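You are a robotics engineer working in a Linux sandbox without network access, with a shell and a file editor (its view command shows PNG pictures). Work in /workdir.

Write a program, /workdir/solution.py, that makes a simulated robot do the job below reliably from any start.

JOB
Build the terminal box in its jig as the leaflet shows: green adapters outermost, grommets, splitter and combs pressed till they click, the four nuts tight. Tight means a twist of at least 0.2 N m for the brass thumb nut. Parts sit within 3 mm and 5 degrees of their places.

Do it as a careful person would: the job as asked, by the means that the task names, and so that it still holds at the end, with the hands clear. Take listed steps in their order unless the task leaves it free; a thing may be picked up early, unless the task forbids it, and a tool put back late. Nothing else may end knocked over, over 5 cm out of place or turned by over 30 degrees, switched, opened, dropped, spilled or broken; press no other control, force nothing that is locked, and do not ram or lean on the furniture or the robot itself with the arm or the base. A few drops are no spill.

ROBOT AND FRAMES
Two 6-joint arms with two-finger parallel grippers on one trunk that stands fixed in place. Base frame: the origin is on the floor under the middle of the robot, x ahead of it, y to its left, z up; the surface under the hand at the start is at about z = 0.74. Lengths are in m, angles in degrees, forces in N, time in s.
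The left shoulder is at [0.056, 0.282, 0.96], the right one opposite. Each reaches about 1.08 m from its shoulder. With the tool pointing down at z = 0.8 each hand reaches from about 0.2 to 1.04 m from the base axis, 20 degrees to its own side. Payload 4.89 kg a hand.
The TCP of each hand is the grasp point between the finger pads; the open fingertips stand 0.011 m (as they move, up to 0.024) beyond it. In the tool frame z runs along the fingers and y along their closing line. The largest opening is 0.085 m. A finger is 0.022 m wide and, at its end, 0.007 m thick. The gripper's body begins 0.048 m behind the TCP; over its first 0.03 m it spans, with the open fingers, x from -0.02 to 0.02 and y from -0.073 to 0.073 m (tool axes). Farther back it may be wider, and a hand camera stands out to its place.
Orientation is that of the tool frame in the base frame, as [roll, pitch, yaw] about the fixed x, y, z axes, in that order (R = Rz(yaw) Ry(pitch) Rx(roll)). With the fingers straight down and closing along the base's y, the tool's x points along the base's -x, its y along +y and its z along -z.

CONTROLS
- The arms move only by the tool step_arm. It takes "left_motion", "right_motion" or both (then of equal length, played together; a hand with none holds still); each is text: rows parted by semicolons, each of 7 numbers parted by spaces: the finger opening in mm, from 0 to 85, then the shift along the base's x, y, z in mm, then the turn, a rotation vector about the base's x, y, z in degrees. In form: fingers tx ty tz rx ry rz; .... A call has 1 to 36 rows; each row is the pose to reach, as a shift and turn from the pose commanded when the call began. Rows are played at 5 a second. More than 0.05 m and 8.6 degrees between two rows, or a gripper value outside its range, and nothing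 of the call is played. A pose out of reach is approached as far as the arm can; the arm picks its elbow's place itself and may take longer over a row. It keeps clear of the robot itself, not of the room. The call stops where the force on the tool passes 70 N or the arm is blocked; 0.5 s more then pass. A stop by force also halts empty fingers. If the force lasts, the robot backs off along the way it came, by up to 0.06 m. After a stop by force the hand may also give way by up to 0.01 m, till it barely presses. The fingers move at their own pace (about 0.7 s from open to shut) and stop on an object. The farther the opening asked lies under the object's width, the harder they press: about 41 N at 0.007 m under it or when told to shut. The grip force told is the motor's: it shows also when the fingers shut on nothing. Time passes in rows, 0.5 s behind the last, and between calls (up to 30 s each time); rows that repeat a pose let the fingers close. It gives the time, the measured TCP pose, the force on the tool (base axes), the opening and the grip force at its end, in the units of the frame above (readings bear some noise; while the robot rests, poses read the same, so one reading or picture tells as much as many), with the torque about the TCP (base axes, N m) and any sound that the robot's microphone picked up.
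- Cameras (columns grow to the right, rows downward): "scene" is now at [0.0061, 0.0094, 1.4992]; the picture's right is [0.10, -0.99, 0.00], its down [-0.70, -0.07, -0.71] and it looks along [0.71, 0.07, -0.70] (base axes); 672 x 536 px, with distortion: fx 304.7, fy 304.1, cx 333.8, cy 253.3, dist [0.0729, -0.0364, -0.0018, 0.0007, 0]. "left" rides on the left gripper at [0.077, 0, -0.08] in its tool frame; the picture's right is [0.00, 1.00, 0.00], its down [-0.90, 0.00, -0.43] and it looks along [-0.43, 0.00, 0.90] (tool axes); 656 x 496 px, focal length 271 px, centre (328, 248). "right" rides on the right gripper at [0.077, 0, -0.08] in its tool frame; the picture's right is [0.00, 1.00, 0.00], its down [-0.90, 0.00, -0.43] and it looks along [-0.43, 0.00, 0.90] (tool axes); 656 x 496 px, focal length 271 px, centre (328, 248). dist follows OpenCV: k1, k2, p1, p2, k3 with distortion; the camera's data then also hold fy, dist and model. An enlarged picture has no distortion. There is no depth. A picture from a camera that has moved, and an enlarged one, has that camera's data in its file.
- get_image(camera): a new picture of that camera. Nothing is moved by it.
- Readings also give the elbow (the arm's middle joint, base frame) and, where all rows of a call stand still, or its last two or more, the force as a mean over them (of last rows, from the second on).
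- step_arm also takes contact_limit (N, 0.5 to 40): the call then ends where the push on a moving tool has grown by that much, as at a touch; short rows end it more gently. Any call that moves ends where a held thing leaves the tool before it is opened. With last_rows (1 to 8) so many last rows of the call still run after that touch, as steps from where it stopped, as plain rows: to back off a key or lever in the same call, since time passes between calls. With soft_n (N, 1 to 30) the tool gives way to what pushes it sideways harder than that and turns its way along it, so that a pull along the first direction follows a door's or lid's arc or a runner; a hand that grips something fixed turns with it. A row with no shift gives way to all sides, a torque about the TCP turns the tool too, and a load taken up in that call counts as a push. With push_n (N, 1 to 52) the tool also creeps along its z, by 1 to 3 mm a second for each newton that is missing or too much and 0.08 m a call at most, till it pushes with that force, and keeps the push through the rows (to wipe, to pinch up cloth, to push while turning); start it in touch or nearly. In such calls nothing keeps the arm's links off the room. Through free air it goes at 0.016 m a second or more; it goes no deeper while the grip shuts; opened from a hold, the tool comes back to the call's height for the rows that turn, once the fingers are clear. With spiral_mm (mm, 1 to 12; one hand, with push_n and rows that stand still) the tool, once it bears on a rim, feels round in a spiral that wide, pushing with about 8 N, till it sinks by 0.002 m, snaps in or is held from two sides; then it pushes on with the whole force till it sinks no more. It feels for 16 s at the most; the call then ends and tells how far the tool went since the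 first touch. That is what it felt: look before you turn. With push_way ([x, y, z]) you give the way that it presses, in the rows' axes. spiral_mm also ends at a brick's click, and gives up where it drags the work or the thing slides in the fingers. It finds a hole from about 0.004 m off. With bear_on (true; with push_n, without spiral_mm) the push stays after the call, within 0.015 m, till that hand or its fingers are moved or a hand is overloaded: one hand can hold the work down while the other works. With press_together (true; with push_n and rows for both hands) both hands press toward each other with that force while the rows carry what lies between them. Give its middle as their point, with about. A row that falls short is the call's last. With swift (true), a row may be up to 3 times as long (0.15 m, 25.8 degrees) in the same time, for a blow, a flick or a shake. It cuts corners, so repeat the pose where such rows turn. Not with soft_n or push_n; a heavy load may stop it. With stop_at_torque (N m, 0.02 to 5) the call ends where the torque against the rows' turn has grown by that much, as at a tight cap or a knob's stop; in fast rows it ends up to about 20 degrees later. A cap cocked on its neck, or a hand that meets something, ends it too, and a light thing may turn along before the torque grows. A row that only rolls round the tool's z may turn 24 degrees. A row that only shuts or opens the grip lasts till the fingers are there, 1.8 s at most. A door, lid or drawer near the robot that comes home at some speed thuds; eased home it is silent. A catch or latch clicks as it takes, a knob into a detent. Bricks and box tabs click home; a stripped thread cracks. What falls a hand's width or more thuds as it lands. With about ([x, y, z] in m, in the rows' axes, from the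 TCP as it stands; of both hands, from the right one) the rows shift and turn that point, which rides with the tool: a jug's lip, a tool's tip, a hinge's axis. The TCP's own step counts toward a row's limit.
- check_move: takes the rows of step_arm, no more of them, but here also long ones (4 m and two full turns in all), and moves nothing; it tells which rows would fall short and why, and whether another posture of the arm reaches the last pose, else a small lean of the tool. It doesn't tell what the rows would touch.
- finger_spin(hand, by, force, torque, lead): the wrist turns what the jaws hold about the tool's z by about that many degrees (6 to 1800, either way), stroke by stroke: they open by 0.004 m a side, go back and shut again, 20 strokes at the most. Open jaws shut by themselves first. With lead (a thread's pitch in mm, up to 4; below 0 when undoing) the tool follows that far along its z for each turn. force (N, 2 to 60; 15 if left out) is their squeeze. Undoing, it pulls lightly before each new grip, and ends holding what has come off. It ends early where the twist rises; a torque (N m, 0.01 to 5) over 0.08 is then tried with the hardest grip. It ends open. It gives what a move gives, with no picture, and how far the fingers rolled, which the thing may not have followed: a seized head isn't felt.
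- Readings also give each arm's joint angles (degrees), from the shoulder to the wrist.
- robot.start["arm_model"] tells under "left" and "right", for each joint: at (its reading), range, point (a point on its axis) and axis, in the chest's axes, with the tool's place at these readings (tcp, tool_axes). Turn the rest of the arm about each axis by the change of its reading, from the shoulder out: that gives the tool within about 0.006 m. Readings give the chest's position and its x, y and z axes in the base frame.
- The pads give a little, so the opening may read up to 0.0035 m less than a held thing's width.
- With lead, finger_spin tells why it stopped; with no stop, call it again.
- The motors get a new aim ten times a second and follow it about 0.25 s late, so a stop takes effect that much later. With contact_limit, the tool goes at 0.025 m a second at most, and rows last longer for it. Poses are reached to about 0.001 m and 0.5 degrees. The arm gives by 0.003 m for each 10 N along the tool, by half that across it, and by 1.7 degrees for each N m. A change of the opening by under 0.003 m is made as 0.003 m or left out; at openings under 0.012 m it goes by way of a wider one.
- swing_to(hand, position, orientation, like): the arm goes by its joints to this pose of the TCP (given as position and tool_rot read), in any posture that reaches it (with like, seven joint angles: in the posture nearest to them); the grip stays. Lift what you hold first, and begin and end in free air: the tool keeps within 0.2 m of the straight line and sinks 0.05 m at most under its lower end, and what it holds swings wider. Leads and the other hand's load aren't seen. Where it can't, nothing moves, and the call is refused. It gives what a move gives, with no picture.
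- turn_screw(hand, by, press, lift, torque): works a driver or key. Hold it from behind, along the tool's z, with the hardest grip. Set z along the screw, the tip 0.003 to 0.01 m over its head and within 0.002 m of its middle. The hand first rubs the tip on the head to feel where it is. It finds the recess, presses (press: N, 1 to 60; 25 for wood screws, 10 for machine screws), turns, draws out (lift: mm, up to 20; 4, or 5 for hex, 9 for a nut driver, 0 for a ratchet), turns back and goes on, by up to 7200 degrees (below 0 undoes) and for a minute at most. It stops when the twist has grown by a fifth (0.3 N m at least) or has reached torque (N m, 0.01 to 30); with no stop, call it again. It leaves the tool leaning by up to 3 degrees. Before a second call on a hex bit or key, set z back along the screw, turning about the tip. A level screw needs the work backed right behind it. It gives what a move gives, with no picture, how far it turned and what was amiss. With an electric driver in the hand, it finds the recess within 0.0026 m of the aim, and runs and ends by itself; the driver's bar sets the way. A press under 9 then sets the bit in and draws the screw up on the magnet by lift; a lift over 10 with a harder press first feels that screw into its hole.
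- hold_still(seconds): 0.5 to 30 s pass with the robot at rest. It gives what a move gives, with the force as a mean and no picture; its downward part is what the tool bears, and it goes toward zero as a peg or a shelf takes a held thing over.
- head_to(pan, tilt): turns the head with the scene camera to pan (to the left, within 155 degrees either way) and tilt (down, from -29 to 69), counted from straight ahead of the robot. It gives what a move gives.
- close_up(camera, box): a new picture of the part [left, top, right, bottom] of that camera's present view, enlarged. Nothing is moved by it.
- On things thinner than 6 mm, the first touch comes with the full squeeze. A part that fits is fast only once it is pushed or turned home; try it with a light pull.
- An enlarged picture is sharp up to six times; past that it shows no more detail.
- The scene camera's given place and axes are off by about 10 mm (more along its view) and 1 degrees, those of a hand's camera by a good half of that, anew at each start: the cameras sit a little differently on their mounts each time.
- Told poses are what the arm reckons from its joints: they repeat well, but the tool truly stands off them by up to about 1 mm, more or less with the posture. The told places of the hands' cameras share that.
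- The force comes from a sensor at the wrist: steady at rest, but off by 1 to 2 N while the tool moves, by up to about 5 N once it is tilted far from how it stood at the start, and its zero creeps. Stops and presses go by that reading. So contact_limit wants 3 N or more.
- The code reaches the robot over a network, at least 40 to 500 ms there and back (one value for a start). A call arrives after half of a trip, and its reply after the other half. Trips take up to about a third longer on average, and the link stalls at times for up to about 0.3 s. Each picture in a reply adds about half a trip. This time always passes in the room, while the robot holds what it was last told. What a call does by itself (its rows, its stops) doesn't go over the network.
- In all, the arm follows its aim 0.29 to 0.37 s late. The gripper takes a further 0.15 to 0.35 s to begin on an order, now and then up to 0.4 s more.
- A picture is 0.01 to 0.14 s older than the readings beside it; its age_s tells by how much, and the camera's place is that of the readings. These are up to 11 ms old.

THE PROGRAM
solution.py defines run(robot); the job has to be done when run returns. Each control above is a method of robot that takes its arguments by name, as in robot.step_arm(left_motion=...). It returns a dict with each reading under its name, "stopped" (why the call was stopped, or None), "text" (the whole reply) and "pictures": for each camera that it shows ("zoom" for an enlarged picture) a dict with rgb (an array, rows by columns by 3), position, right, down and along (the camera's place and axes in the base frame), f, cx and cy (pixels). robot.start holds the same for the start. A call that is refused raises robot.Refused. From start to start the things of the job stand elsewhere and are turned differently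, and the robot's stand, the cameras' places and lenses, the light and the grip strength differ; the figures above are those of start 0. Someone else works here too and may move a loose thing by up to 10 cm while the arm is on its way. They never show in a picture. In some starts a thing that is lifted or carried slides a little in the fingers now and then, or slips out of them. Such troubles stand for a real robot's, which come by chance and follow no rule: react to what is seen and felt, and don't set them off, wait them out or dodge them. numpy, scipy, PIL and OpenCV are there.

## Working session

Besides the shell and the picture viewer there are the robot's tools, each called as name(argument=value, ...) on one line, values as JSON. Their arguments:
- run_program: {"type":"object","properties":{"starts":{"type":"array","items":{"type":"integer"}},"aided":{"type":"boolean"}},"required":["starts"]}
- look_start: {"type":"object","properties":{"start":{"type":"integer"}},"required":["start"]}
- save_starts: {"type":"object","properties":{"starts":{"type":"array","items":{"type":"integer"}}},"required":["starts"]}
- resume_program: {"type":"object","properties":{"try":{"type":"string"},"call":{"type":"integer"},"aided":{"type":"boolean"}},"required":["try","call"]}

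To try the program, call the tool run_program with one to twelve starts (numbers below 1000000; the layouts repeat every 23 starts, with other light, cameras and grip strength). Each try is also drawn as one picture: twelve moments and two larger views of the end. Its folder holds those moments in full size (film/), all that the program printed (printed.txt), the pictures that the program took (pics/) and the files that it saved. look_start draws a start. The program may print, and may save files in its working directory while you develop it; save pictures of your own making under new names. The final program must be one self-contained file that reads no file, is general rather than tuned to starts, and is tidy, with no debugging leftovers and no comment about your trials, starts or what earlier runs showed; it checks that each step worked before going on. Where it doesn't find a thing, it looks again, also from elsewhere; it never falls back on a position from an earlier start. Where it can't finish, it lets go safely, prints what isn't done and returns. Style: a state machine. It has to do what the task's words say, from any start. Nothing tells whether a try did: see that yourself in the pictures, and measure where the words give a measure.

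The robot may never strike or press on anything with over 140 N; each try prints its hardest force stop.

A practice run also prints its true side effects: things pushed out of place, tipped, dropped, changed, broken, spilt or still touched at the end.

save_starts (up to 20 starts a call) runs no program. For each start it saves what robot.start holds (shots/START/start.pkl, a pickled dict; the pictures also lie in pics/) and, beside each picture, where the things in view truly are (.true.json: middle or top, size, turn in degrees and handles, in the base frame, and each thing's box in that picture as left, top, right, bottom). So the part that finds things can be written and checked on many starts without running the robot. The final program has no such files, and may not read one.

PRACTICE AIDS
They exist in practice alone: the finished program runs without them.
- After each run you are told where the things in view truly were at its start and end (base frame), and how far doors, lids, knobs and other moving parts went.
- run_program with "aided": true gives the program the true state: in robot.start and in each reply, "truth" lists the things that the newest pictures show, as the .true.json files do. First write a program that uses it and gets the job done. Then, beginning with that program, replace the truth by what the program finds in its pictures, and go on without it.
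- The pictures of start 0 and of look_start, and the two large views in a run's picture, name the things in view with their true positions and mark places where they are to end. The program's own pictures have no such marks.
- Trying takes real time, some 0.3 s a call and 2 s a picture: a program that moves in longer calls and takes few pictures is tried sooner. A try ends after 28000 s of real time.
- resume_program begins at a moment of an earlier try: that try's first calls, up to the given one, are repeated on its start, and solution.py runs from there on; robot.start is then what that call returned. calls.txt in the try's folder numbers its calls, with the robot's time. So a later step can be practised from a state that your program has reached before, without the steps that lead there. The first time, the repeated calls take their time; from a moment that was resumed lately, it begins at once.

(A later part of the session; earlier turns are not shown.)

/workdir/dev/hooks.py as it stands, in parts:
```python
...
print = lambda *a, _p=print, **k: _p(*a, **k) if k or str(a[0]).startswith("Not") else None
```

```bash
cd /workdir && cp -r src src_018 && python3 - <<'E'
exec(open('dev/ed.py').read())
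print(open('dev/ed.py').read())
E
cat src/00_head.py src/10_geometry.py src/15_models.py src/17_kinds.py
```

```text
def sub(f,a,b,new):
    s=open(f).read(); i=s.index(a); j=s.index(b,i) if b else len(s); open(f,'w').write(s[:i]+new+s[j:])
def rep(f,a,b):
    s=open(f).read(); assert a in s,a; open(f,'w').write(s.replace(a,b))
GEO,MOD,KIN,VIS,FIN,ARM,BEN,MEA,JOB=['/workdir/src/'+n+'.py' for n in '10_geometry 15_models 17_kinds 20_vision 25_finding 30_arm 40_bench 45_measuring 50_job'.split()]
HOOK='/workdir/dev/hooks.py'
FAL='/workdir/src/47_fallen.py'

"""Builds the terminal box in its jig, step by step as the leaflet shows.

The hand cameras find the housing and the parts by their tint and outline, and measure them by fitting solid models to
the edges in the pictures. Each part is measured on the table and again in the fingers, lowered into its seat by feel,
pressed or screwed home, and looked at before the next is taken. A part that lies the wrong way up or too far out is
first set down elsewhere; one that is lost is looked for. The state machine is the class Job, at the end of the file.
"""
import enum
import functools
import itertools
import math
from collections import namedtuple

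import cv2
import numpy as np
from scipy.optimize import least_squares
from scipy.spatial import ConvexHull
from scipy.spatial.transform import Rotation


# ---------------------------------------------------------------------------------------------------------------------
# Poses and solid models
# ---------------------------------------------------------------------------------------------------------------------

MM = 0.001
UP = np.array([0.0, 0.0, 1.0])


def shift(x=0.0, y=0.0, z=0.0):
    pose = np.eye(4)
    pose[:3, 3] = x, y, z
    return pose


def turn(axis, degrees):
    c, s = math.cos(math.radians(degrees)), math.sin(math.radians(degrees))
    i, j = {"x": (1, 2), "y": (2, 0), "z": (0, 1)}[axis]
    pose = np.eye(4)
    pose[i, i], pose[i, j], pose[j, i], pose[j, j] = c, -s, s, c
    return pose


def inverse(pose):
    back = np.eye(4)
    back[:3, :3] = pose[:3, :3].T
    back[:3, 3] = -back[:3, :3] @ pose[:3, 3]
    return back


def nudge(six):
    """The pose of a shift in mm and a rotation vector in degrees."""
    pose = shift(*(np.asarray(six[:3]) * MM))
    pose[:3, :3] = cv2.Rodrigues(np.radians(np.asarray(six[3:], float)))[0]
    return pose


def about(point, pose):
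    """The same turn and shift, made about a point."""
    return shift(*point) @ pose @ shift(*-np.asarray(point))


def difference(pose, base):
    """The six numbers that nudge base into pose, in base's own axes."""
    step = inverse(base) @ pose
    return np.r_[step[:3, 3] / MM, Rotation.from_matrix(step[:3, :3]).as_rotvec(degrees=True)]


def carry(pose, points):
    return np.asarray(points) @ pose[:3, :3].T + pose[:3, 3]


def unit(vector):
    return vector / max(np.linalg.norm(vector), 1e-12)


def heading(pose):
    return math.degrees(math.atan2(pose[1, 0], pose[0, 0]))


def tilt(pose):
    return math.degrees(math.atan2(math.hypot(pose[0, 2], pose[1, 2]), pose[2, 2]))


def wrap(degrees, period=360.0):
    return (degrees + period / 2) % period - period / 2


def ring(radius, count=24, x=0.0, y=0.0):
    angles = np.arange(count) * 2 * math.pi / count
    return np.c_[x + radius * np.cos(angles), y + radius * np.sin(angles)]


def outline(length, width, radius=0.0, x=0.0, y=0.0):
    """A rectangle, with rounded corners if a radius is given."""
    points = []
    for quarter, (sx, sy) in enumerate([(1, 1), (-1, 1), (-1, -1), (1, -1)]):
        angles = (quarter + np.linspace(0, 1, 5 if radius else 1)) * math.pi / 2
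        points.append(np.c_[x + sx * (length / 2 - radius) + radius * np.cos(angles),
                            y + sy * (width / 2 - radius) + radius * np.sin(angles)])
    return np.vstack(points)


def level(polygon, z):
    return np.c_[polygon, np.full(len(polygon), float(z))]


def prism(polygon, low, high):
    return np.vstack([level(polygon, low), level(polygon, high)])


def block(x0, x1, y0, y1, z0, z1, top=0.0, foot=0.0):
    """The corners of a box whose upper and lower edges may be bevelled."""
    return np.vstack([level(outline(abs(x1 - x0) - 2 * inset, abs(y1 - y0) - 2 * inset, 0, (x0 + x1) / 2, (y0 + y1) / 2), z)
                      for inset, z in {(foot, z0), (0, z0 + foot), (0, z1 - top), (top, z1)}])


def rod(radius, z0, z1, top=0.0, foot=0.0, x=0.0, y=0.0):
    """The corners of an upright cylinder whose upper and lower edges may be bevelled."""
    return np.vstack([level(ring(radius - inset, 24, x, y), z)
                      for inset, z in {(foot, z0), (0, z0 + foot), (0, z1 - top), (top, z1)}])


class Shape:
    """Convex solids and closed lines drawn on their faces, given in mm; kept in metres as points along their edges."""

    def __init__(self, solids, lines=(), spacing=1.5):
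        self.solids = [corners * MM for corners in solids]
        self.corners = np.vstack(self.solids)
        self.low, self.high = self.corners.min(0), self.corners.max(0)
        self.middle, self.radius = (self.low + self.high) / 2, np.linalg.norm(self.high - self.low) / 2
        self.spacing = spacing * MM
        edges, planes = [], []
        for number, corners in enumerate(solids):
            hull = ConvexHull(corners * MM)
            planes.append(np.unique(hull.equations.round(7), axis=0))
            for face, neighbours in enumerate(hull.neighbors):
                for far, other in enumerate(neighbours):
                    one, two = hull.equations[face, :3], hull.equations[other, :3]
                    if face < other and one @ two < 0.9999:
                        a, b = hull.points[np.delete(hull.simplices[face], far)]
                        edges.append((a, b, one, two, one @ two < 0.8, number))
        for line in lines:
            normal = unit(np.cross(line, np.roll(line, -1, axis=0)).sum(0))
            edges += [(a * MM, b * MM, normal, normal, True, -1) for a, b in zip(line, np.roll(line, -1, axis=0))]
        self.planes = np.vstack(planes)
        self.first_plane = np.cumsum([0] + [len(p) for p in planes[:-1]])
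        rows = []
        for index, (a, b, one, two, crease, number) in enumerate(edges):
            length = np.linalg.norm(b - a)
            count = max(1, round(length / self.spacing))
            rows += [np.r_[a + (b - a) * (k + 0.5) / count, (b - a) / length, one, two, crease, number,
                           length / count / self.spacing, index] for k in range(count)]
        rows = np.array(rows)
        own = rows[:, 13:14] == np.arange(len(solids))
        rows = rows[(rows[:, 13] < 0) | np.all((self.gaps(rows[:, :3]) > 2e-5) | own, axis=1)]
        self.points, self.tangents, self.one, self.two = (rows[:, k:k + 3] for k in (0, 3, 6, 9))
        self.crease, self.share, self.edge = rows[:, 12] > 0, rows[:, 14], rows[:, 15].astype(int)

    def gaps(self, points):
        """How far each point lies outside each solid."""
        return np.maximum.reduceat(points @ self.planes[:, :3].T + self.planes[:, 3], self.first_plane, axis=1)

    def meets(self, eye, points):
        """The share of the way from the eye to each point at which this shape is met; 1 where it isn't."""
        normals, offsets = self.planes[:, :3], self.planes[:, 3] + 5e-5
        at_eye = normals @ eye + offsets
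        rise = points @ normals.T + offsets - at_eye
        where = -at_eye / np.where(np.abs(rise) < 1e-12, 1e-12, rise)
        enters = np.maximum(np.maximum.reduceat(np.where(rise < -1e-12, where, 0.0), self.first_plane, axis=1), 0.0)
        leaves = np.minimum.reduceat(np.where(rise < -1e-12, 1.0, where), self.first_plane, axis=1)
        return np.where(enters < np.minimum(leaves, 1.0), enters, 1.0).min(1)

    def hides(self, eye, points):
        return self.meets(eye, points) < 1.0

    def facing(self, eye):
        """The numbers of the edge points that show from the eye, and which of them lie on an outline."""
        toward = eye - self.points
        one, two = (self.one * toward).sum(1) > 0, (self.two * toward).sum(1) > 0
        chosen = np.flatnonzero((one != two) | (one & two & self.crease))
        chosen = chosen[~self.hides(eye, self.points[chosen])]
        return chosen, (one != two)[chosen]


def clearance(shape, pose, obstacles, enough=0.03):
    """The gap between a shape and the nearest of the obstacles, each a (shape, pose), if less than enough."""
    least = enough
    for other, other_pose in obstacles:
        step = inverse(other_pose) @ pose
        if np.linalg.norm(carry(step, shape.middle) - other.middle) < shape.radius + other.radius + least:
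            for one, two, between in ((shape, other, step), (other, shape, inverse(step))):
                points = carry(between, one.points)
                points = points[np.all((points > two.low - least) & (points < two.high + least), axis=1)]
                least = min(least, two.gaps(points).min()) if len(points) else least
    return least


def lowest(shape, pose):
    return carry(pose, shape.corners)[:, 2].min()


# ---------------------------------------------------------------------------------------------------------------------
# The housing, the parts and the hand (mm). The housing's x points to its adapter end, its y to its back.
# ---------------------------------------------------------------------------------------------------------------------

TABLE = 0.74
BOTH = (-1, 1)
STUDS = [(x, y) for x, y in ((-70, -80), (70, 80), (70, -80), (-70, 80))]


def housing_shape(spacing):
    rim = outline(208, 138, 6)
    solids = [prism(np.vstack([rim[s * rim[:, 1] > 0], [[-104, 60 * s], [104, 60 * s]]]), 0, 42) for s in BOTH]
    solids += [block(95, 104, -60, 60, 0, 42), block(-104, -95, -60, 60, 0, 18), block(-95, 95, -60, 60, 0, 4)]
    solids += [block(-104, -95, a, b, 18, 42) for a, b in ((-60, -39), (-17, 17), (39, 60))]
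    solids += [block(-95, 95, 60 * s, 63 * s, 41, 46, 0.8) for s in BOTH] + [block(95, 98, -60, 60, 41, 46, 0.8)]
    solids += [block(-98, -95, a, b, 41, 46, 0.8) for a, b in ((-60, -43), (-13, 13), (43, 60))]
    solids += [rod(3, 10, 48, 1, 0, x, -13) for x in (-58, 34)] + [block(x - 8, x + 8, -38, 12, 2, 12, 1) for x in (-58, 34)]
    solids += [block(-63, 3, 29, 47, 3, 27), rod(12.6, 3, 21, 0, 0, 26, 39)]
    solids += [block(x, x + 4.1, y + 5.4 * s, y + 9.5 * s, 3, 30) for x in (60, 67.9) for y in (-45, -15, 15, 45) for s in BOTH]
    solids += [block(60, 72, a, b, 3, 30) for a, b in ((-60, -54.5), (-35.5, -24.5), (-5.5, 5.5), (24.5, 35.5), (54.5, 60))]
    solids += [rod(3, 40, 67, 1, 0, x, y) for x, y in STUDS]
    solids += [block(x - 11, x + 11, y - 11, y + 11, 0, 42, 2) for x, y in STUDS]
    return Shape(solids, [level(outline(60.6, 12.6, 0, -30, 38), 26), level(ring(9.6, 24, 26, 39), 21)], spacing)


def plate(length, width, height):
    return prism(outline(length, width, 6), 0, height)


def cassette_shape():
    end = outline(112, 56, 6)
    solids = [prism(np.vstack([end[s * end[:, 0] > 0], [[40 * s, -28], [40 * s, 28]]]), 0, 12) for s in BOTH]
    solids += [block(-40, 40, 25 * s, 28 * s, 0, 12) for s in BOTH]
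    solids += [block(-40, 40, -25, 25, 0, 2), block(-22.4, 22.4, -13.4, 13.4, 1, 5.2)]
    return Shape(solids, [level(ring(3.6, 16, 46 * s), 12) for s in BOTH])


def gasket_shape():
    rim = outline(208, 138, 6)
    solids = [prism(np.vstack([rim[s * rim[:, 1] > 0], [[-104, 63.5 * s], [104, 63.5 * s]]]), 0, 7.7) for s in BOTH]
    return Shape(solids + [block(98.5 * s, 104 * s, -63.5, 63.5, 0, 7.7) for s in BOTH], spacing=3.0)


def cover_shape():
    solids = [plate(208, 138, 8), block(-33, 33, -7, 7, 5, 26, 3)]
    solids += [block(x - 11, x + 11, y * 60 / 80, y * 91 / 80, 0, 8) for x, y in STUDS]
    return Shape(solids, [level(ring(3.65, 16, x, y), 8) for x, y in STUDS], 3.0)


HOUSING, ROUGH_HOUSING = housing_shape(2.0), housing_shape(9.0)
JIG = Shape([block(105 * sx, 120 * sx, 44 * sy, 85 * sy, 0, 14) for sx in BOTH for sy in BOTH]
            + [block(82 * sx, 105 * sx, 70 * sy, 85 * sy, 0, 14) for sx in BOTH for sy in BOTH], spacing=20)
ADAPTER = Shape([block(-13.7, 13.7, -5, 5, 0, 26, 1.2, 1.2), block(-1.5, 1.5, -9, 9, 0, 26, 1, 1)], spacing=0.8)
GROMMET = Shape([block(a, b, -half, half, 0, 23.55, 0, 1.25) for a, b, half in ((-9, -4.85, 14), (-4.85, 4.85, 10.6), (4.85, 9, 14))],
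                spacing=0.8)
CAPSULE = Shape([rod(9, 0, 38, 1.2, 1.2)], spacing=1.0)
SPLITTER = Shape([block(-30, 30, -6, 6, 0, 20.9, 0, 1.1)], [np.array([[x, -6, z] for x, z in outline(40, 10, 0, 0, 14)])], 1.0)
CASSETTE = cassette_shape()
COMB = Shape([block(-19.9, 19.9, -11, 11, 0, 7.2, 0, 0.9), block(-19.5, 19.5, -9.85, 9.85, 6, 8)], spacing=1.0)
LID = Shape([plate(112, 56, 8)], [level(ring(3.6, 16, 46 * s), 8) for s in BOTH])
GASKET = gasket_shape()
COVER = cover_shape()
NUT = Shape([rod(12.4, 6, 15, 0.85), rod(7.2, 0, 7)], [level(ring(3.3, 16), 15)], 1.0)


def fingertip(opening):
    """How far the fingertips stand beyond the TCP."""
    return math.sqrt(57.5 ** 2 - (opening / 2 - 5.5) ** 2) - 33.2


def pads(opening):
    tip = fingertip(opening)
    side = np.vstack([outline(22, 9, 4.4, 0, tip - 4.5), [[-11, tip - 37.5], [11, tip - 37.5]]])
    return [np.array([[x, s * (opening / 2 + y), z] for x, z in side for y in (0, 6.4)]) for s in BOTH]


@functools.lru_cache(maxsize=None)
def finger_shape(opening):
    """The fingers in the tool's frame, at an opening in whole mm."""
    tip, half, solids = fingertip(opening), opening / 2, pads(opening)
    for s in BOTH:
        solids.append(np.array([[x, s * y, z] for x in (-7, 7) for y, z in (
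            (half + 3, tip - 2), (half + 8, tip - 2), (half + 13.5, tip - 9), (half + 13.5, tip - 38), (half + 3, tip - 38))]))
        solids.append(np.array([[x, s * y, z] for x in (-14, 14) for y, z in (
            (half, tip - 38), (half + 15, tip - 35), (half + 32, tip - 56), (max(half + 32, 62), -85), (10, -85))]))
    return Shape(solids, spacing=10)


@functools.lru_cache(maxsize=None)
def hand_shape(opening):
    """The fingers with the gripper's body and its camera."""
    body = [block(-42, 42, -46, 46, -260, -96), block(-32, 32, -46, 46, -96, -58), block(-20, 20, -30, 30, -60, -46),
            block(-61, -30, -29, 29, -129, -80)]
    camera = np.array([[x, y, z] for y in (-28, 28) for x, z in ((60, -88), (92, -77), (108, -110), (84, -129), (30, -129), (30, -100))])
    return Shape([solid / MM for solid in finger_shape(opening).solids] + body + [camera], spacing=3.0)


def resting(shape, turns):
    """The pose in which a shape, turned so, lies on the ground with its middle over the origin."""
    pose = functools.reduce(np.matmul, [turn(*one) for one in turns], np.eye(4))
    x, y, _ = carry(pose, shape.middle)
    return shift(-x, -y, -lowest(shape, pose)) @ pose


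# Where an upright part can be gripped: the fingertips' middle, the heading of the closing line, and the width.
Pinch = namedtuple("Pinch", "x y z heading width")


class Kind:
    """A sort of part, with the most that each tint may cover of it, and the most that it weighs, in N.

    Its rests are the ways it can lie: the first is the usual one, the others follow a fall and may show other tints.
    Where its seat leaves no room for a deep grip, it is let go so many mm above the seat.
    """

    def __init__(self, name, shape, tints, pinches, rests=([],), underside=None, above=0.0, weight=0.5, marks=""):
        self.name, self.shape, self.tints, self.pinches = name, shape, tints, [Pinch(*one) for one in pinches]
        self.rests, self.underside, self.above = [resting(shape, turns) for turns in rests], underside or tints, above * MM
        self.weight, self.round, self.reversible = weight, "round" in marks, "reversible" in marks
        self.yaws = range(0, 360, 30) if self.round else (0,) if "labelled" in marks else (0, 180)

    def disorder(self, pose):
        """The number of quarter turns by which this pose is off upright."""
        quarters = round(tilt(pose) / 90)
        return quarters % 2 if self.reversible else quarters

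    def apart(self, one, two):
        """The angle between two poses, or stacks of them, as far as the part's symmetry lets it show."""
        x, _, z = np.moveaxis((one[..., :3, :3] * two[..., :3, :3]).sum(-2), -1, 0)
        x = 1.0 if self.round else np.abs(x) if len(self.yaws) > 1 else x
        return np.degrees(np.arccos(np.clip(np.minimum(x, np.abs(z) if self.reversible else z), -1, 1)))


class Thing:
    """A loose part. Its rivals are other poses that look much the same from afar; a propped one isn't flat on the table."""

    def __init__(self, kind, pose, score=1.0, propped=False):
        self.kind, self.pose, self.score, self.propped, self.rivals = kind, pose, score, propped, []

    @property
    def middle(self):
        return carry(self.pose, self.kind.shape.middle)

    @property
    def askew(self):
        """Whether it lies on no face of its own."""
        upward = np.abs(self.pose[2, :3])
        return self.propped or (0.14 < upward[2] < 0.99 if self.kind.round else upward.max() < 0.99)

    @property
    def upright(self):
        return tilt(self.pose) < 10 and not self.propped


FLAT, OVER, SIDE, BACK, END = [], [("x", 180)], [("x", 90)], [("x", -90)], [("y", 90)]
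ADAPTER_PINCHES = [(0, 0, 8, 0, 27.4), (0, 0, 3, 90, 18)]
ADAPTER_RESTS = [FLAT, [("y", 19.5)] + SIDE, END]
CASSETTE_PINCHES = [(0, 0, 3, 90, 56)] + [(x, 0, 4.5, 90, 56) for x in (23, -23)] + [(x, 0, 2, 90, 56) for x in (38, -38)]
GASKET_PINCHES = [(x * s, y * s, 2.4, 90 * (y > 60), 5.5) for x, y in ((0, 66.25), (45, 66.25), (-45, 66.25), (101.25, 0)) for s in BOTH]
KINDS = {kind.name: kind for kind in [
    Kind("grommet", GROMMET, dict(dark=1, pale=0.4), [(0, 0, 6, 0, 18), (0, 0, 3, 90, 28)], [END, FLAT, SIDE, OVER]),
    Kind("green adapter", ADAPTER, dict(green=1, dark=0.4, pale=0.2), ADAPTER_PINCHES, ADAPTER_RESTS, marks="reversible"),
    Kind("blue adapter", ADAPTER, dict(blue=1, dark=0.4), ADAPTER_PINCHES, ADAPTER_RESTS, marks="reversible"),
    Kind("capsule", CAPSULE, dict(orange=1, red=0.6, yellow=0.7, pale=0.3), [(0, 0, 20, 0, 18)], [FLAT, SIDE], marks="round reversible"),
    Kind("splitter", SPLITTER, dict(pale=1, dark=0.6), [(0, 0, 9, 0, 60), (0, 0, 3, 90, 12)], [BACK, FLAT, SIDE, OVER], marks="labelled"),
    Kind("white cassette", CASSETTE, dict(pale=1, dark=0.1), CASSETTE_PINCHES, [FLAT, OVER, END]),
    Kind("yellow cassette", CASSETTE, dict(yellow=1, pale=0.2), CASSETTE_PINCHES, [FLAT, OVER, END]),
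    Kind("comb", COMB, dict(pale=1, dark=0.45), [(0, 0, 1.8, 90, 22), (0, 0, 1.8, 0, 40)], [FLAT, OVER, SIDE, END],
         underside=dict(dark=1, pale=0.2), above=2),
    Kind("lid", LID, dict(red=1, pale=0.2), [(x, 0, 1.5, 90, 56) for x in (0, 20, -20, 38, -38)], marks="reversible"),
    Kind("gasket", GASKET, dict(red=1, orange=1, pale=0.6, dark=0.2), GASKET_PINCHES, above=2, marks="reversible"),
    Kind("cover", COVER, dict(pale=1, dark=0.1), [(0, 0, 10, 90, 14)], weight=2.3),
    Kind("nut", NUT, dict(yellow=1, pale=0.85, dark=0.15), [(0, 0, 4, 0, 24.6)], [FLAT, OVER, SIDE, [("x", 49)]], marks="round"),
]}

# The leaflet's steps: the part, its seat in the housing, the height at which it first meets the housing, and what follows.
Step = namedtuple("Step", "kind seat entry finish")
STEPS = [Step(KINDS[name], shift(x * MM, y * MM, z * MM), entry * MM, finish) for name, x, y, z, entry, finish in [
    ("grommet", -99.5, -28, 18, 46, "press"), ("grommet", -99.5, 28, 18, 46, "press"),
    ("green adapter", 66, -45, 14, 30, None), ("blue adapter", 66, -15, 14, 30, None),
    ("blue adapter", 66, 15, 14, 30, None), ("green adapter", 66, 45, 14, 30, None),
    ("capsule", 26, 39, 4, 21, None), ("splitter", -30, 38, 20, 27, "press"),
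    ("white cassette", -12, -13, 12, 48, None), ("comb", -12, -13, 14, 17.2, "press"),
    ("yellow cassette", -12, -13, 24, 48, None), ("comb", -12, -13, 26, 29.2, "press"),
    ("lid", -12, -13, 36, 48, None), ("gasket", 0, 0, 42, 46, None), ("cover", 0, 0, 50, 67, None),
    *[("nut", x, y, 58, 67, "thread") for x, y in STUDS]]]
```

```bash
cd /workdir && cat src/40_bench.py src/45_measuring.py
```

```text
# ---------------------------------------------------------------------------------------------------------------------
# What is known of the table, and the choice of grips and places
# ---------------------------------------------------------------------------------------------------------------------

# An arm takes a thing with the tool at grip, in the thing's frame, and brings it to goal: its seat, if final.
Plan = namedtuple("Plan", "arm thing grip width opening goal final")
LEAFLET = Shape([block(-235, 235, 0, 120, 0, 330)], spacing=40)
RELEASE = 3.5
# Ways to fit the hand round a thing: by how much the jaws open wider than it, and the gap that must be left (mm).
ROOMY, CLOSE, TIGHT = ((12, 3.0), (7, 2.5)), ((12, 3.0), (7, 1.2)), ((7, 1.2), (3.5, 0.0))


def gripping(tip, angle, lean, width):
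    """The tool's pose with its fingertips at tip, closing along the heading angle and leaning about that line."""
    return shift(*tip) @ turn("z", angle - 90) @ turn("y", lean) @ DOWN @ shift(0, 0, -fingertip(width) * MM)


def corner_drop(lean):
    """How far the corner of a leaning pad hangs under the middle of its tip."""
    return (6.5 * math.sin(math.radians(abs(lean))) + 4.5 * (1 - math.cos(math.radians(lean)))) * MM


def handles(thing):
    """The ways to take a thing across two faces: a point between them, the closing line, the width, and the thing's axes."""
    kind, size = thing.kind, (thing.kind.shape.high - thing.kind.shape.low) / MM
    ways = [(pinch.x, pinch.y, pinch.heading // 90, pinch.width) for pinch in kind.pinches] + [(0, 0, 2, size[2])] * int(size.max() < 70)
    level_x = math.degrees(math.atan2(-thing.pose[2, 0], thing.pose[2, 1]))
    for (x, y, axis, width), yaw in itertools.product(ways, level_x + np.arange(0, 180, 30) if kind.round else [0]):
        frame = thing.pose @ turn("z", yaw)
        yield carry(frame, [x * MM, y * MM, kind.shape.middle[2]]), frame[:3, axis], width, frame[:3, :3].T


def bites(thing, point, closing, width, backward, tipping):
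    """Tool poses that close on a handle with the wrist toward backward, from the deepest grip to the shallowest.

    The pads stay off the table both as the thing lies and when it is tipped.
    """
    shape, axes = thing.kind.shape, np.eye(4)
    axes[:3, :3] = np.c_[np.cross(backward, closing), closing, -backward]
    across, along, deep = ((carry(thing.pose, shape.points) - point) @ axes[:3, :3] / MM).T
    touched = np.abs(np.abs(along) - width / 2) < 0.5
    tips, grips = np.vstack(pads(width + 7)) * MM, []
    for aside, depth in itertools.product((0, 3, -3, 6, -6), np.arange(12.0, -22.0, -0.5)):
        bite = depth - deep[touched & (np.abs(across - aside) < 9)].min(initial=math.inf)
        tool = shift(*point) @ axes @ shift(aside * MM, 0, (depth - fingertip(width)) * MM)
        corners = carry(tool, tips)
        if (3.5 < bite < 30 and corners[:, 2].min() > TABLE + 0.0013
                and carry(tipping, corners)[:, 2].min() > lowest(shape, tipping @ thing.pose) + 0.0013):
            grips.append((depth - 0.2 * abs(aside), aside, tool))
    chosen = []
    for depth, aside, tool in sorted(grips, key=lambda grip: -grip[0]):
        if all(abs(depth - other[0]) + abs(aside - other[1]) / 3 > 1.9 for other in chosen):
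            chosen.append((depth, aside, tool))
    return [tool for _, _, tool in chosen]


def tipping_grips(thing):
    """Turns that put the thing on a better face, each with tool poses and a width; the most upright and least leaning first."""
    kind, options = thing.kind, []
    for point, closing, width, axes in handles(thing):
        steepest = unit(UP - closing * closing[2])
        for top in [sign * axis for axis in axes for sign in BOTH if abs(axis @ closing) < 0.5 and abs(closing[2]) < 0.72]:
            tipping = np.eye(4)
            tipping[:3, :3] = np.array([closing, np.cross(top, closing), top])
            tipping = turn("z", math.degrees(math.atan2(closing[1], closing[0]))) @ tipping
            disorder = kind.disorder(tipping @ thing.pose)
            height = np.ptp(carry(tipping @ thing.pose, kind.shape.corners)[:, 2])
            for lean in (0, 15, -15, 30, -30, 45, -45) if thing.askew or disorder < kind.disorder(thing.pose) else ():
                backward = nudge([0, 0, 0, *closing * lean])[:3, :3] @ steepest
                leans = np.degrees(np.arccos(np.clip([backward[2], backward @ top], -1, 1)))
                if leans.max() < 50 and top[2] > -0.2:
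                    cost = 40 * disorder + leans.sum() / 4 + leans.max() / 2 + (disorder > 0) * height / MM / 2
                    options.append((cost, point, closing, width, backward, tipping))
    for _, point, closing, width, backward, tipping in sorted(options, key=lambda option: option[0]):
        yield tipping, bites(thing, point, closing, width, backward, tipping), width


def edge_grips(thing):
    """Tool poses and a width that take a steeply propped plate across its thickness, to be set down as it stands."""
    shape, closing = thing.kind.shape, thing.pose[:3, 2]
    x, y, z = shape.high - [0.008, 0.008, shape.middle[2]]
    edges = [(0, y), (0, -y), (x / 2, y), (x / 2, -y), (-x / 2, y), (-x / 2, -y), (x, 0), (-x, 0)]
    for lean, edge in itertools.product((0, 15, -15), edges) if shape.high[2] < 0.013 and abs(closing[2]) < 0.8 else ():
        backward = nudge([0, 0, 0, *closing * lean])[:3, :3] @ unit(UP - closing * closing[2])
        yield np.eye(4), bites(thing, carry(thing.pose, [*edge, z]), closing, 2 * z / MM, backward, np.eye(4)), 2 * z / MM


class Bench:
    """The housing's pose, what is built into it, the leaflet, the outline of the table's top, and the loose things.

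    blocked are poses of the tool with which a grip has failed.
    """

    def __init__(self):
        self.housing, self.top = None, np.zeros((0, 2))
        self.built, self.leaflet, self.loose, self.blocked = [], [], [], []

    def count(self, kind):
        return sum(thing.kind is kind and thing.score > 0.6 for thing in self.loose)

    def add(self, thing):
        """Lists a thing that has been measured, in place of those that can't be where they were thought to be."""
        solid = [(thing.kind.shape, thing.pose)]
        self.loose = [other for other in self.loose if clearance(other.kind.shape, other.pose, solid) > -0.003] + [thing]

    def fixtures(self):
        built = [(shape, self.housing @ seat) for shape, seat in self.built]
        return [(HOUSING, self.housing), (JIG, self.housing)] + built + self.leaflet

    def obstacles(self, but=None):
        return self.fixtures() + [(thing.kind.shape, thing.pose) for thing in self.loose if thing is not but]

    def middles(self, shape):
        return [carry(pose, shape.middle) for other, pose in self.obstacles() if other is shape]

    def screens(self, arm, picture, things=()):
        """What may hide things in a picture, as shapes with their poses in the camera's frame."""
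        back = inverse(picture.tool @ arm.mount)
        hand = [(finger_shape(round(picture.opening)), inverse(arm.mount))]
        if arm.load:
            hand.append((arm.load.kind.shape, inverse(arm.mount) @ arm.load.pose))
        return hand + [(shape, back @ pose) for shape, pose in self.fixtures() + [(one.kind.shape, one.pose) for one in things]]

    def overview(self, arm, picture, things=()):
        return Overview(picture, picture.tool @ arm.mount, arm.table_colour, self.screens(arm, picture, things))

    def find_leaflet(self, views):
        """Takes the longest straight run of foot points in these views for the leaflet's lower edge."""
        x, y = np.vstack([self.overview(arm, picture).foot_points(self.housing) for arm, picture in views]).T
        lines = itertools.product(np.arange(0.18, 0.34, 0.003), np.arange(-0.2, 0.2, 0.01))
        on_line = max((np.abs(y - offset - slope * x) < 0.004 for offset, slope in lines), key=np.sum)
        if len(np.unique(x[on_line])) > 15:
            slope, offset = np.polyfit(x[on_line], y[on_line], 1)
            middle = (x[on_line].min() + x[on_line].max()) / 2
            foot = shift(middle, offset + slope * middle - 0.004) @ turn("z", math.degrees(math.atan(slope)))
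            self.leaflet = [(LEAFLET, self.housing @ foot)]

    def notice(self, arm, picture, kinds, any_rest=False, masked=()):
        """Brings the list of loose things up to date with a picture, in which the masked things are left out."""
        overview = self.overview(arm, picture, masked)
        rim = on_plane(picture, overview.camera, overview.rim, TABLE)[:, :2]
        self.top = cv2.convexHull(np.vstack([self.top, rim]).astype(np.float32))[:, 0]
        self.loose = [thing for thing in self.loose if not overview.is_gone(thing)]
        for thing, whole in overview.things(kinds, self.loose, any_rest):
            known = [other for other in self.loose if np.linalg.norm(other.middle - thing.middle) < 0.015
                     or clearance(thing.kind.shape, thing.pose, [(other.kind.shape, other.pose)]) < 0]
            if thing.score > 0.5 and np.linalg.norm(thing.middle[:2]) < 1.25 and (whole or not known):
                thing.score *= 1.0 if whole else 0.7
                self.loose = [other for other in self.loose if other not in known] + [thing]

    def room(self, arm, tool, opening, obstacles):
        """The free gap round the hand at this pose, in mm; negative where the arm can't be there."""
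        if not arm.reaches(tool):
            return -math.inf
        hand = hand_shape(round(opening))
        wrist = np.array(arm.posture(tool).joints)
        if lowest(hand, tool) < TABLE + 0.001 or wrist[:, 2].min() < TABLE + 0.11:
            return -math.inf
        if tilt(tool @ DOWN) > 20 and any(other.gaps(carry(inverse(pose), wrist)).min() < 0.075 for other, pose in obstacles):
            return -math.inf
        return clearance(hand, tool, obstacles, 0.008) / MM

    def approach(self, arm, thing, tool, width, fits):
        """The opening with which the hand can come down round the thing, or None, and the gap that is left then."""
        obstacles = self.obstacles(thing)
        if any(np.abs(difference(tool, other)).max() < 12 for other in self.blocked):
            return None, 0.0
        way = [backed(tool, height) for height in ((0, 0.006, 0.012, 0.02, 0.03) if tilt(tool @ DOWN) > 6 else (0,))]
        for margin, least in fits:
            opening = min(width + margin, 85)
            room = self.room(arm, tool, opening, obstacles)
            if room > least and all(self.room(arm, pose, opening, obstacles) > least for pose in way[1:]):
                return opening, room - 12 + margin
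        return None, 0.0

    def seating(self, arms, thing, step, fits=CLOSE):
        """The best plan that takes the thing straight to its seat, or None. The tool leans only to reach a far seat."""
        kind, best = thing.kind, (-math.inf, None)
        goals = [self.housing @ raised(step.seat, kind.above) @ turn("z", angle) for angle in kind.yaws]
        far = not any(arm.reaches(tool_pose(goals[0][:3, 3] + 0.03 * UP)) for arm in arms)
        choices = itertools.product(arms, enumerate(kind.pinches), kind.yaws if kind.round else (0, 180), (0, 1.5, 3, 5) if far else (0,))
        for arm, (rank, pinch), yaw, lean in choices if thing.upright else ():
            grip = gripping(np.array(pinch[:3]) * MM + UP * corner_drop(lean), pinch.heading + yaw, lean, pinch.width)
            opening, room = self.approach(arm, thing, thing.pose @ grip, pinch.width, fits)
            for goal in goals if opening else ():
                rolls = [abs(arm.posture(pose @ grip).roll) for pose in (thing.pose, goal)]
                merit = min(room, 6) - sum(rolls) / 100 - rank - 3 * lean - 3 * (arm is not arms[0])
                if merit + 3 > best[0]:
                    seat_room = self.room(arm, goal @ grip, pinch.width + RELEASE, self.fixtures())
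                    if seat_room > -0.2 and merit + min(seat_room, 3) > best[0]:
                        best = (merit + min(seat_room, 3), Plan(arm, thing, grip, pinch.width, opening, goal, True))
        return best[1]

    def lifting(self, arm, thing, tool, width, fits, spare=0.0, twist=np.eye(4), tipping=np.eye(4)):
        """The plan to lift the thing so, or None. The jaws may twist it; its goal is to lie, tipped, at the origin."""
        opening, shape, held = self.approach(arm, thing, tool, width + spare, fits)[0], thing.kind.shape, twist @ thing.pose
        if not opening:
            return None
        lying = tipping @ held
        lying = shift(*-carry(lying, shape.middle)[:2], TABLE - lowest(shape, lying)) @ lying
        return Plan(arm, Thing(thing.kind, held), inverse(held) @ tool, width, opening, lying, False)

    def shifts(self, arms, thing, fits):
        """Plans that lift the thing as it lies, the plainest first."""
        if thing.upright:
            pinches = [(carry(thing.pose, np.array(pinch[:3]) * MM), heading(thing.pose) + pinch.heading, pinch.width)
                       for pinch in sorted(thing.kind.pinches, key=lambda pinch: pinch.z)]
        else:
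            pinches = [(np.r_[point[:2], TABLE + 0.002], math.degrees(math.atan2(axis[1], axis[0])), width)
                       for point, axis, width, _ in handles(thing) if abs(axis[2]) < 0.1]
        turns = range(0, 360, 30) if thing.kind.round and thing.upright else (0, 180)
        for skew, lean in itertools.product((0, 10, 20), (0, 10, 20, 30, 40, 50)):
            for (tip, angle, width), yaw, a, b, arm in itertools.product(pinches, turns, {skew, -skew}, {lean, -lean}, arms):
                spare = width * (1 / math.cos(math.radians(a)) - 1) + 22 * math.tan(math.radians(skew))
                tool = gripping(tip + UP * corner_drop(b), angle + yaw + a, b, width)
                yield self.lifting(arm, thing, tool, width, fits, spare, about(tip, turn("z", a)))

    def tippings(self, arms, thing, fits, grips=tipping_grips):
        """Plans that lift a thing that isn't upright, to set it down on a better face."""
        for tipping, tools, width in grips(thing):
            for arm, yaw in itertools.product(arms, (0, 180)):
                plans = (self.lifting(arm, thing, tool @ turn("z", yaw), width, fits, tipping=tipping) for tool in tools)
                yield next((plan for plan in plans if plan and clearance(
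                    hand_shape(round(plan.opening)), plan.grip, [(thing.kind.shape, np.eye(4))]) > 0.5 * MM), None)

    def inside(self, points):
        """How far each point lies from the table's edge."""
        return np.array([cv2.pointPolygonTest(self.top, (float(x), float(y)), True) for x, y, *_ in points])

    def spots(self, arm, thing):
        """Free places on the table within the arm's easy reach, from the nearest to the farthest."""
        steps = np.arange(-0.5, 0.51, 0.025)
        grid = level(thing.middle[:2] + np.array(list(itertools.product(steps, steps))), TABLE + 0.003)
        girth = np.sort(thing.kind.shape.high - thing.kind.shape.low)[1] / 2
        grid = grid[np.linalg.norm((grid - arm.shoulder)[:, :2], axis=1) < 0.86 + min(girth, 0.04)]
        grid = grid[self.inside(grid) > girth + 0.03]
        for shape, pose in self.obstacles(thing):
            grid = grid[shape.gaps(carry(inverse(pose), grid)).min(1) > girth + 0.02]
        return grid[np.argsort(np.linalg.norm(grid - thing.middle, axis=1))][:120, :2]

    def stagings(self, picks, thing, spots):
        """Plans that set the thing down on these spots, and not on what props it now."""
        shape = thing.kind.shape
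        others = self.obstacles(thing) + [(shape, thing.pose)] * thing.propped
        for spot, yaw in itertools.product(spots, (0, 30, -30, 60, -60, 90, -90, 180)):
            for pick in picks:
                goal = shift(*spot) @ turn("z", yaw) @ pick.goal
                if (pick.arm.reaches(goal @ pick.grip) and clearance(shape, goal, others) > 0.02
                        and self.inside(carry(goal, shape.corners[::4])).min() > 0.025
                        and self.room(pick.arm, goal @ pick.grip, pick.opening, others) > 4):
                    yield pick._replace(goal=goal)
                    break

    def staging(self, arms, thing, picks, is_better):
        """The first plan that begins with one of these picks and leaves the thing better placed, or None."""
        picks = filter(None, picks)
        takers = sorted(arms, key=lambda arm: np.linalg.norm(arm.shoulder - self.housing[:3, 3]))
        for some in (list(itertools.islice(picks, 8)) for _ in range(3)):
            for taker in takers if some else ():
                for plan in itertools.islice(self.stagings(some, thing, self.spots(taker, thing)), 200):
                    if is_better(self.standing(thing.kind, plan.goal)):
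                        return plan
        return None

    def dragging(self, arms, thing):
        """An arm, the tool's pose with shut fingers on top of the thing, and a way to slide it toward more room."""
        def freedom(way):
            gaps = [clearance(shape, shift(*way * share) @ thing.pose, others) for share in (0.2, 0.5, 1.0)]
            return sum(gaps) + min(self.inside([thing.middle + way])[0], 0.05) + np.random.normal(0, 0.003)

        def ease(arm, tool):
            return min(self.room(arm, pose, 0, others) for pose in (tool, shift(*way / 2) @ tool)) - tilt(tool @ DOWN) / 10

        shape, others, above = thing.kind.shape, self.obstacles(thing), thing.middle + 0.1 * UP
        way = max(level(ring(0.035, 12), 0), key=freedom)
        tip = above - 0.1 * UP * shape.meets(carry(inverse(thing.pose), above), shape.middle[None])
        tools = [tool_pose(tip, yaw, lean) @ shift(0, 0, -fingertip(0) * MM)
                 for yaw in range(0, 360, 30) for lean in np.vstack([[0, 0], ring(15, 8), ring(30, 8)])]
        return *max(itertools.product(arms, tools), key=lambda one: ease(*one)), way

    @staticmethod
    def standing(kind, pose):
        """A thing at this pose; one that is the same either way up is taken to be the right way up."""
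        flipped = kind.reversible and pose[2, 2] < -0.5
        return Thing(kind, pose @ about(kind.shape.middle, turn("x", 180)) if flipped else pose)

    def plan(self, arms, thing, step):
        """The next move with this thing: to its seat, else tipped upright, else to a better place; tight grips come last."""
        def is_ready(placed):
            return bool(self.seating(arms, placed, step) if placed.upright else any(self.tippings(arms, placed, ROOMY)))

        def plans():
            yield self.seating(arms, thing, step)
            for fits in (ROOMY, CLOSE, TIGHT):
                if not thing.upright:
                    yield self.staging(arms, thing, self.tippings(arms, thing, fits), is_ready)
                if thing.propped:
                    yield self.staging(arms, thing, self.tippings(arms, thing, fits, edge_grips), lambda placed: True)
                else:
                    yield self.staging(arms, thing, self.shifts(arms, thing, fits), is_ready)
            yield self.staging(arms, thing, self.tippings(arms, Thing(thing.kind, thing.pose, propped=True), TIGHT), is_ready)

        everything, self.loose = self.loose, [other for other in self.loose if other is not thing]
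        plan = next(filter(None, plans()), None)
        self.loose = everything
        return plan


# ---------------------------------------------------------------------------------------------------------------------
# Measuring the housing, the cameras and the parts
# ---------------------------------------------------------------------------------------------------------------------

HOUSING_OUTLINE = Shape([solid / MM for solid in HOUSING.solids[:8] + HOUSING.solids[-4:] + JIG.solids], spacing=50)


def world_sight(arm, picture, shape, pose, screens):
    """A sight of a shape that the six numbers shift along the base's axes and turn about its own middle."""
    back, middle = inverse(picture.tool @ arm.mount), carry(pose, shape.middle)
    return Sight(picture, shape, lambda x: back @ about(middle, nudge(x)) @ pose, screens)


def moved(shape, pose, x):
    return about(carry(pose, shape.middle), nudge(x)) @ pose


def spot_housing(arm, picture):
    """The likeliest pose of the housing in a picture of the whole table, with the share of its edges that were found."""
    hand = [(finger_shape(round(picture.opening)), inverse(arm.mount))]
    overview, best = Overview(picture, picture.tool @ arm.mount, arm.table_colour, hand), (0.0, None)
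    for patch, shares in overview.patches(narrowest=80):
        overlap, pose = patch.best_match(HOUSING_OUTLINE, np.eye(4), TABLE, range(0, 180, 10))
        for yaw in (0, 180) if overlap > 0.55 and shares["pale"] > 0.4 else ():
            guess = pose @ turn("z", yaw)
            found = fit([world_sight(arm, picture, HOUSING, guess, hand)], [10, 10, 6, 1, 1, 4], (12, 6, 3, 1.5))
            if found.support * overlap > best[0] and found.seen > 1000:
                pose_found = moved(HOUSING, guess, found.x)
                best = (found.support * overlap, shift(*pose_found[:2, 3], TABLE) @ turn("z", heading(pose_found)))
    return best


def sight_housing(picture, guess, hand):
    """The housing's pose in the camera's frame, from one picture and many first guesses."""
    back = inverse(picture.tool @ MOUNT)
    rough, fine = [Sight(picture, shape, lambda x: back @ guess @ nudge(x), hand) for shape in (ROUGH_HOUSING, HOUSING)]
    spread = [15, 15, 15, 1, 1, 3]
    starts = [np.r_[offset, 0, 0, 0] for offset in itertools.product((-10, 0, 10), repeat=3)]
    fits = sorted((fit([rough], spread, (10, 5, 2.5), start) for start in starts), key=lambda one: -one.evidence)
    return fine.pose(max((fit([fine], spread, (3, 1.5, 0.7), one.x) for one in fits[:3]), key=lambda one: one.evidence).x)


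def fit_mount(pictures, guess):
    """The camera's place on the hand and the housing's pose, from pictures of the housing that also show the fingers.

    Also tells whether the edges of both were found in all the pictures.
    """
    def housing_at(x):
        return shift(*guess[:2, 3], TABLE) @ turn("z", heading(guess)) @ nudge([*x[6:9], 0, 0, x[9]])

    def in_camera(tool, x):
        return inverse(tool @ MOUNT @ nudge(x[:6])) @ housing_at(x)

    def misfit(x):
        return np.concatenate([x / spread] + [difference(in_camera(picture.tool, x), view) for picture, view in zip(pictures, views)])

    hand = [(finger_shape(round(pictures[0].opening)), inverse(MOUNT))]
    spread = np.array([5, 5, 9, 0.7, 0.7, 0.7, 10, 10, 0.5, 2])
    views = [sight_housing(picture, guess, hand) for picture in pictures]
    start = least_squares(misfit, np.zeros(10), loss="soft_l1").x
    fingers = Shape(pads(pictures[0].opening), spacing=1.0)
    sights = [Sight(picture, fingers, lambda x: inverse(MOUNT @ nudge(x[:6]))) for picture in pictures]
    sights += [Sight(picture, HOUSING, functools.partial(in_camera, picture.tool), hand) for picture in pictures]
    found = fit(sights, spread, (2, 1.5, 1, 0.5, 0.5), start)
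    sure = found.supports[:len(pictures)].mean() > 0.53 and found.supports.min() > 0.38 and abs(found.x[8]) < 2.5
    return MOUNT @ nudge(found.x[:6]), housing_at(found.x), sure


def sights_of(bench, arm, thing, pictures):
    """A function that gives, for a pose of the thing, its sights in these pictures."""
    shape = thing.kind.shape
    others = [other for other in bench.loose
              if other is not thing and np.linalg.norm(other.middle - thing.middle) < other.kind.shape.radius + 0.1]
    screens = [bench.screens(arm, picture, others) for picture in pictures]
    return lambda pose: [world_sight(arm, picture, shape, pose, hiding) for picture, hiding in zip(pictures, screens)]


def fit_loose(bench, arm, thing, pictures, guesses):
    """A thing's pose near one of the guesses, the share of its edges that were found, and its lead over other poses."""
    kind, sights, fits = thing.kind, sights_of(bench, arm, thing, pictures), []
    for guess in guesses:
        spread = [2, 2, 2, 3, 3, 3] if thing.propped else [4, 4, 0.3, 0, 0, 0 if kind.round and abs(guess[2, 2]) > 0.9 else 6]
        found = fit(sights(guess), spread, (3, 2, 1, 0.5) if len(guesses) > 1 or len(pictures) == 1 else (1.5, 1, 0.5))
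        fits.append((found, moved(kind.shape, guess, found.x)))
    most = max(found.evidence for found, _ in fits)
    found, pose = next(one for one in fits if one[0].evidence > most - 5)
    rival = max((other.evidence for other, other_pose in fits if kind.apart(pose, other_pose) > 20), default=-math.inf)
    return pose, min(found.support, found.supports[-1]), found.evidence - rival


def likely_poses(thing):
    """The thing's pose and its rivals; those of a small thing also turned by quarters, which its outline hardly shows."""
    turns = (0, 180, 90, 270) if thing.kind.shape.radius < 0.04 and not thing.propped else (0,)
    return [about(carry(pose, thing.kind.shape.middle), turn("z", angle)) @ pose for pose in [thing.pose, *thing.rivals] for angle in turns]


def fit_held(bench, arm, picture):
    """The pose of the arm's load in the tool's frame, and the share of its edges that were found.

    One picture tells little of depth, so the plainest reading that fits is taken: as gripped, slid down, or shifted anyhow.
    """
    held, shape = arm.load.pose, arm.load.kind.shape
    screens = [screen for screen in bench.screens(arm, picture) if screen[0] is not shape]
    sight = Sight(picture, shape, lambda x: inverse(arm.mount) @ nudge(x) @ held, screens)
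    sag = 2.0 if shape.radius > 0.1 else 0.5
    firm = fit([sight], [0.7, 0.4, 0.1, sag, 0.3, 0.5], (1.5 * math.sqrt(2 * sag), 1, 0.5))
    slid = max((fit([sight], [0.1, 0.4, 5, sag, 0.3, 0.5], (3, 1.5, 1, 0.5), [0, 0, z, 0, 0, 0]) for z in (2, 6, 10)), key=lambda one: one.support)
    loose = fit([sight], [3, 0.5, 3, 2, 6, 1.5], (4, 2, 1, 0.5))
    enough = max(firm.support, slid.support, loose.support) - 0.12
    found = firm if abs(firm.x[0]) < 1.0 and firm.support > enough else slid if slid.support > enough else loose
    return nudge(found.x) @ held, found.support


def fit_seated(bench, arm, pictures, shape, seat):
    """The pose of a part that should be in its seat, and the share of its edges that were found."""
    sights = [world_sight(arm, picture, shape, seat, bench.screens(arm, picture)) for picture in pictures]
    found = fit(sights, [0.5, 0.5, 3, 1, 1, 1], (3, 2, 1, 0.5))
    return moved(shape, seat, found.x), found.support


def fit_housing(bench, arm, picture):
    """The housing's pose as this arm sees it from here; where too little of it shows, the pose as it was known."""
    screens = [screen for screen in bench.screens(arm, picture) if screen[0] is not HOUSING]
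    found = fit([world_sight(arm, picture, HOUSING, bench.housing, screens)], [0.7, 0.7, 0.5, 0, 0, 0.1], (1.5, 1, 0.5))
    return moved(HOUSING, bench.housing, found.x) if found.support > 0.3 and found.seen > 300 else bench.housing
```

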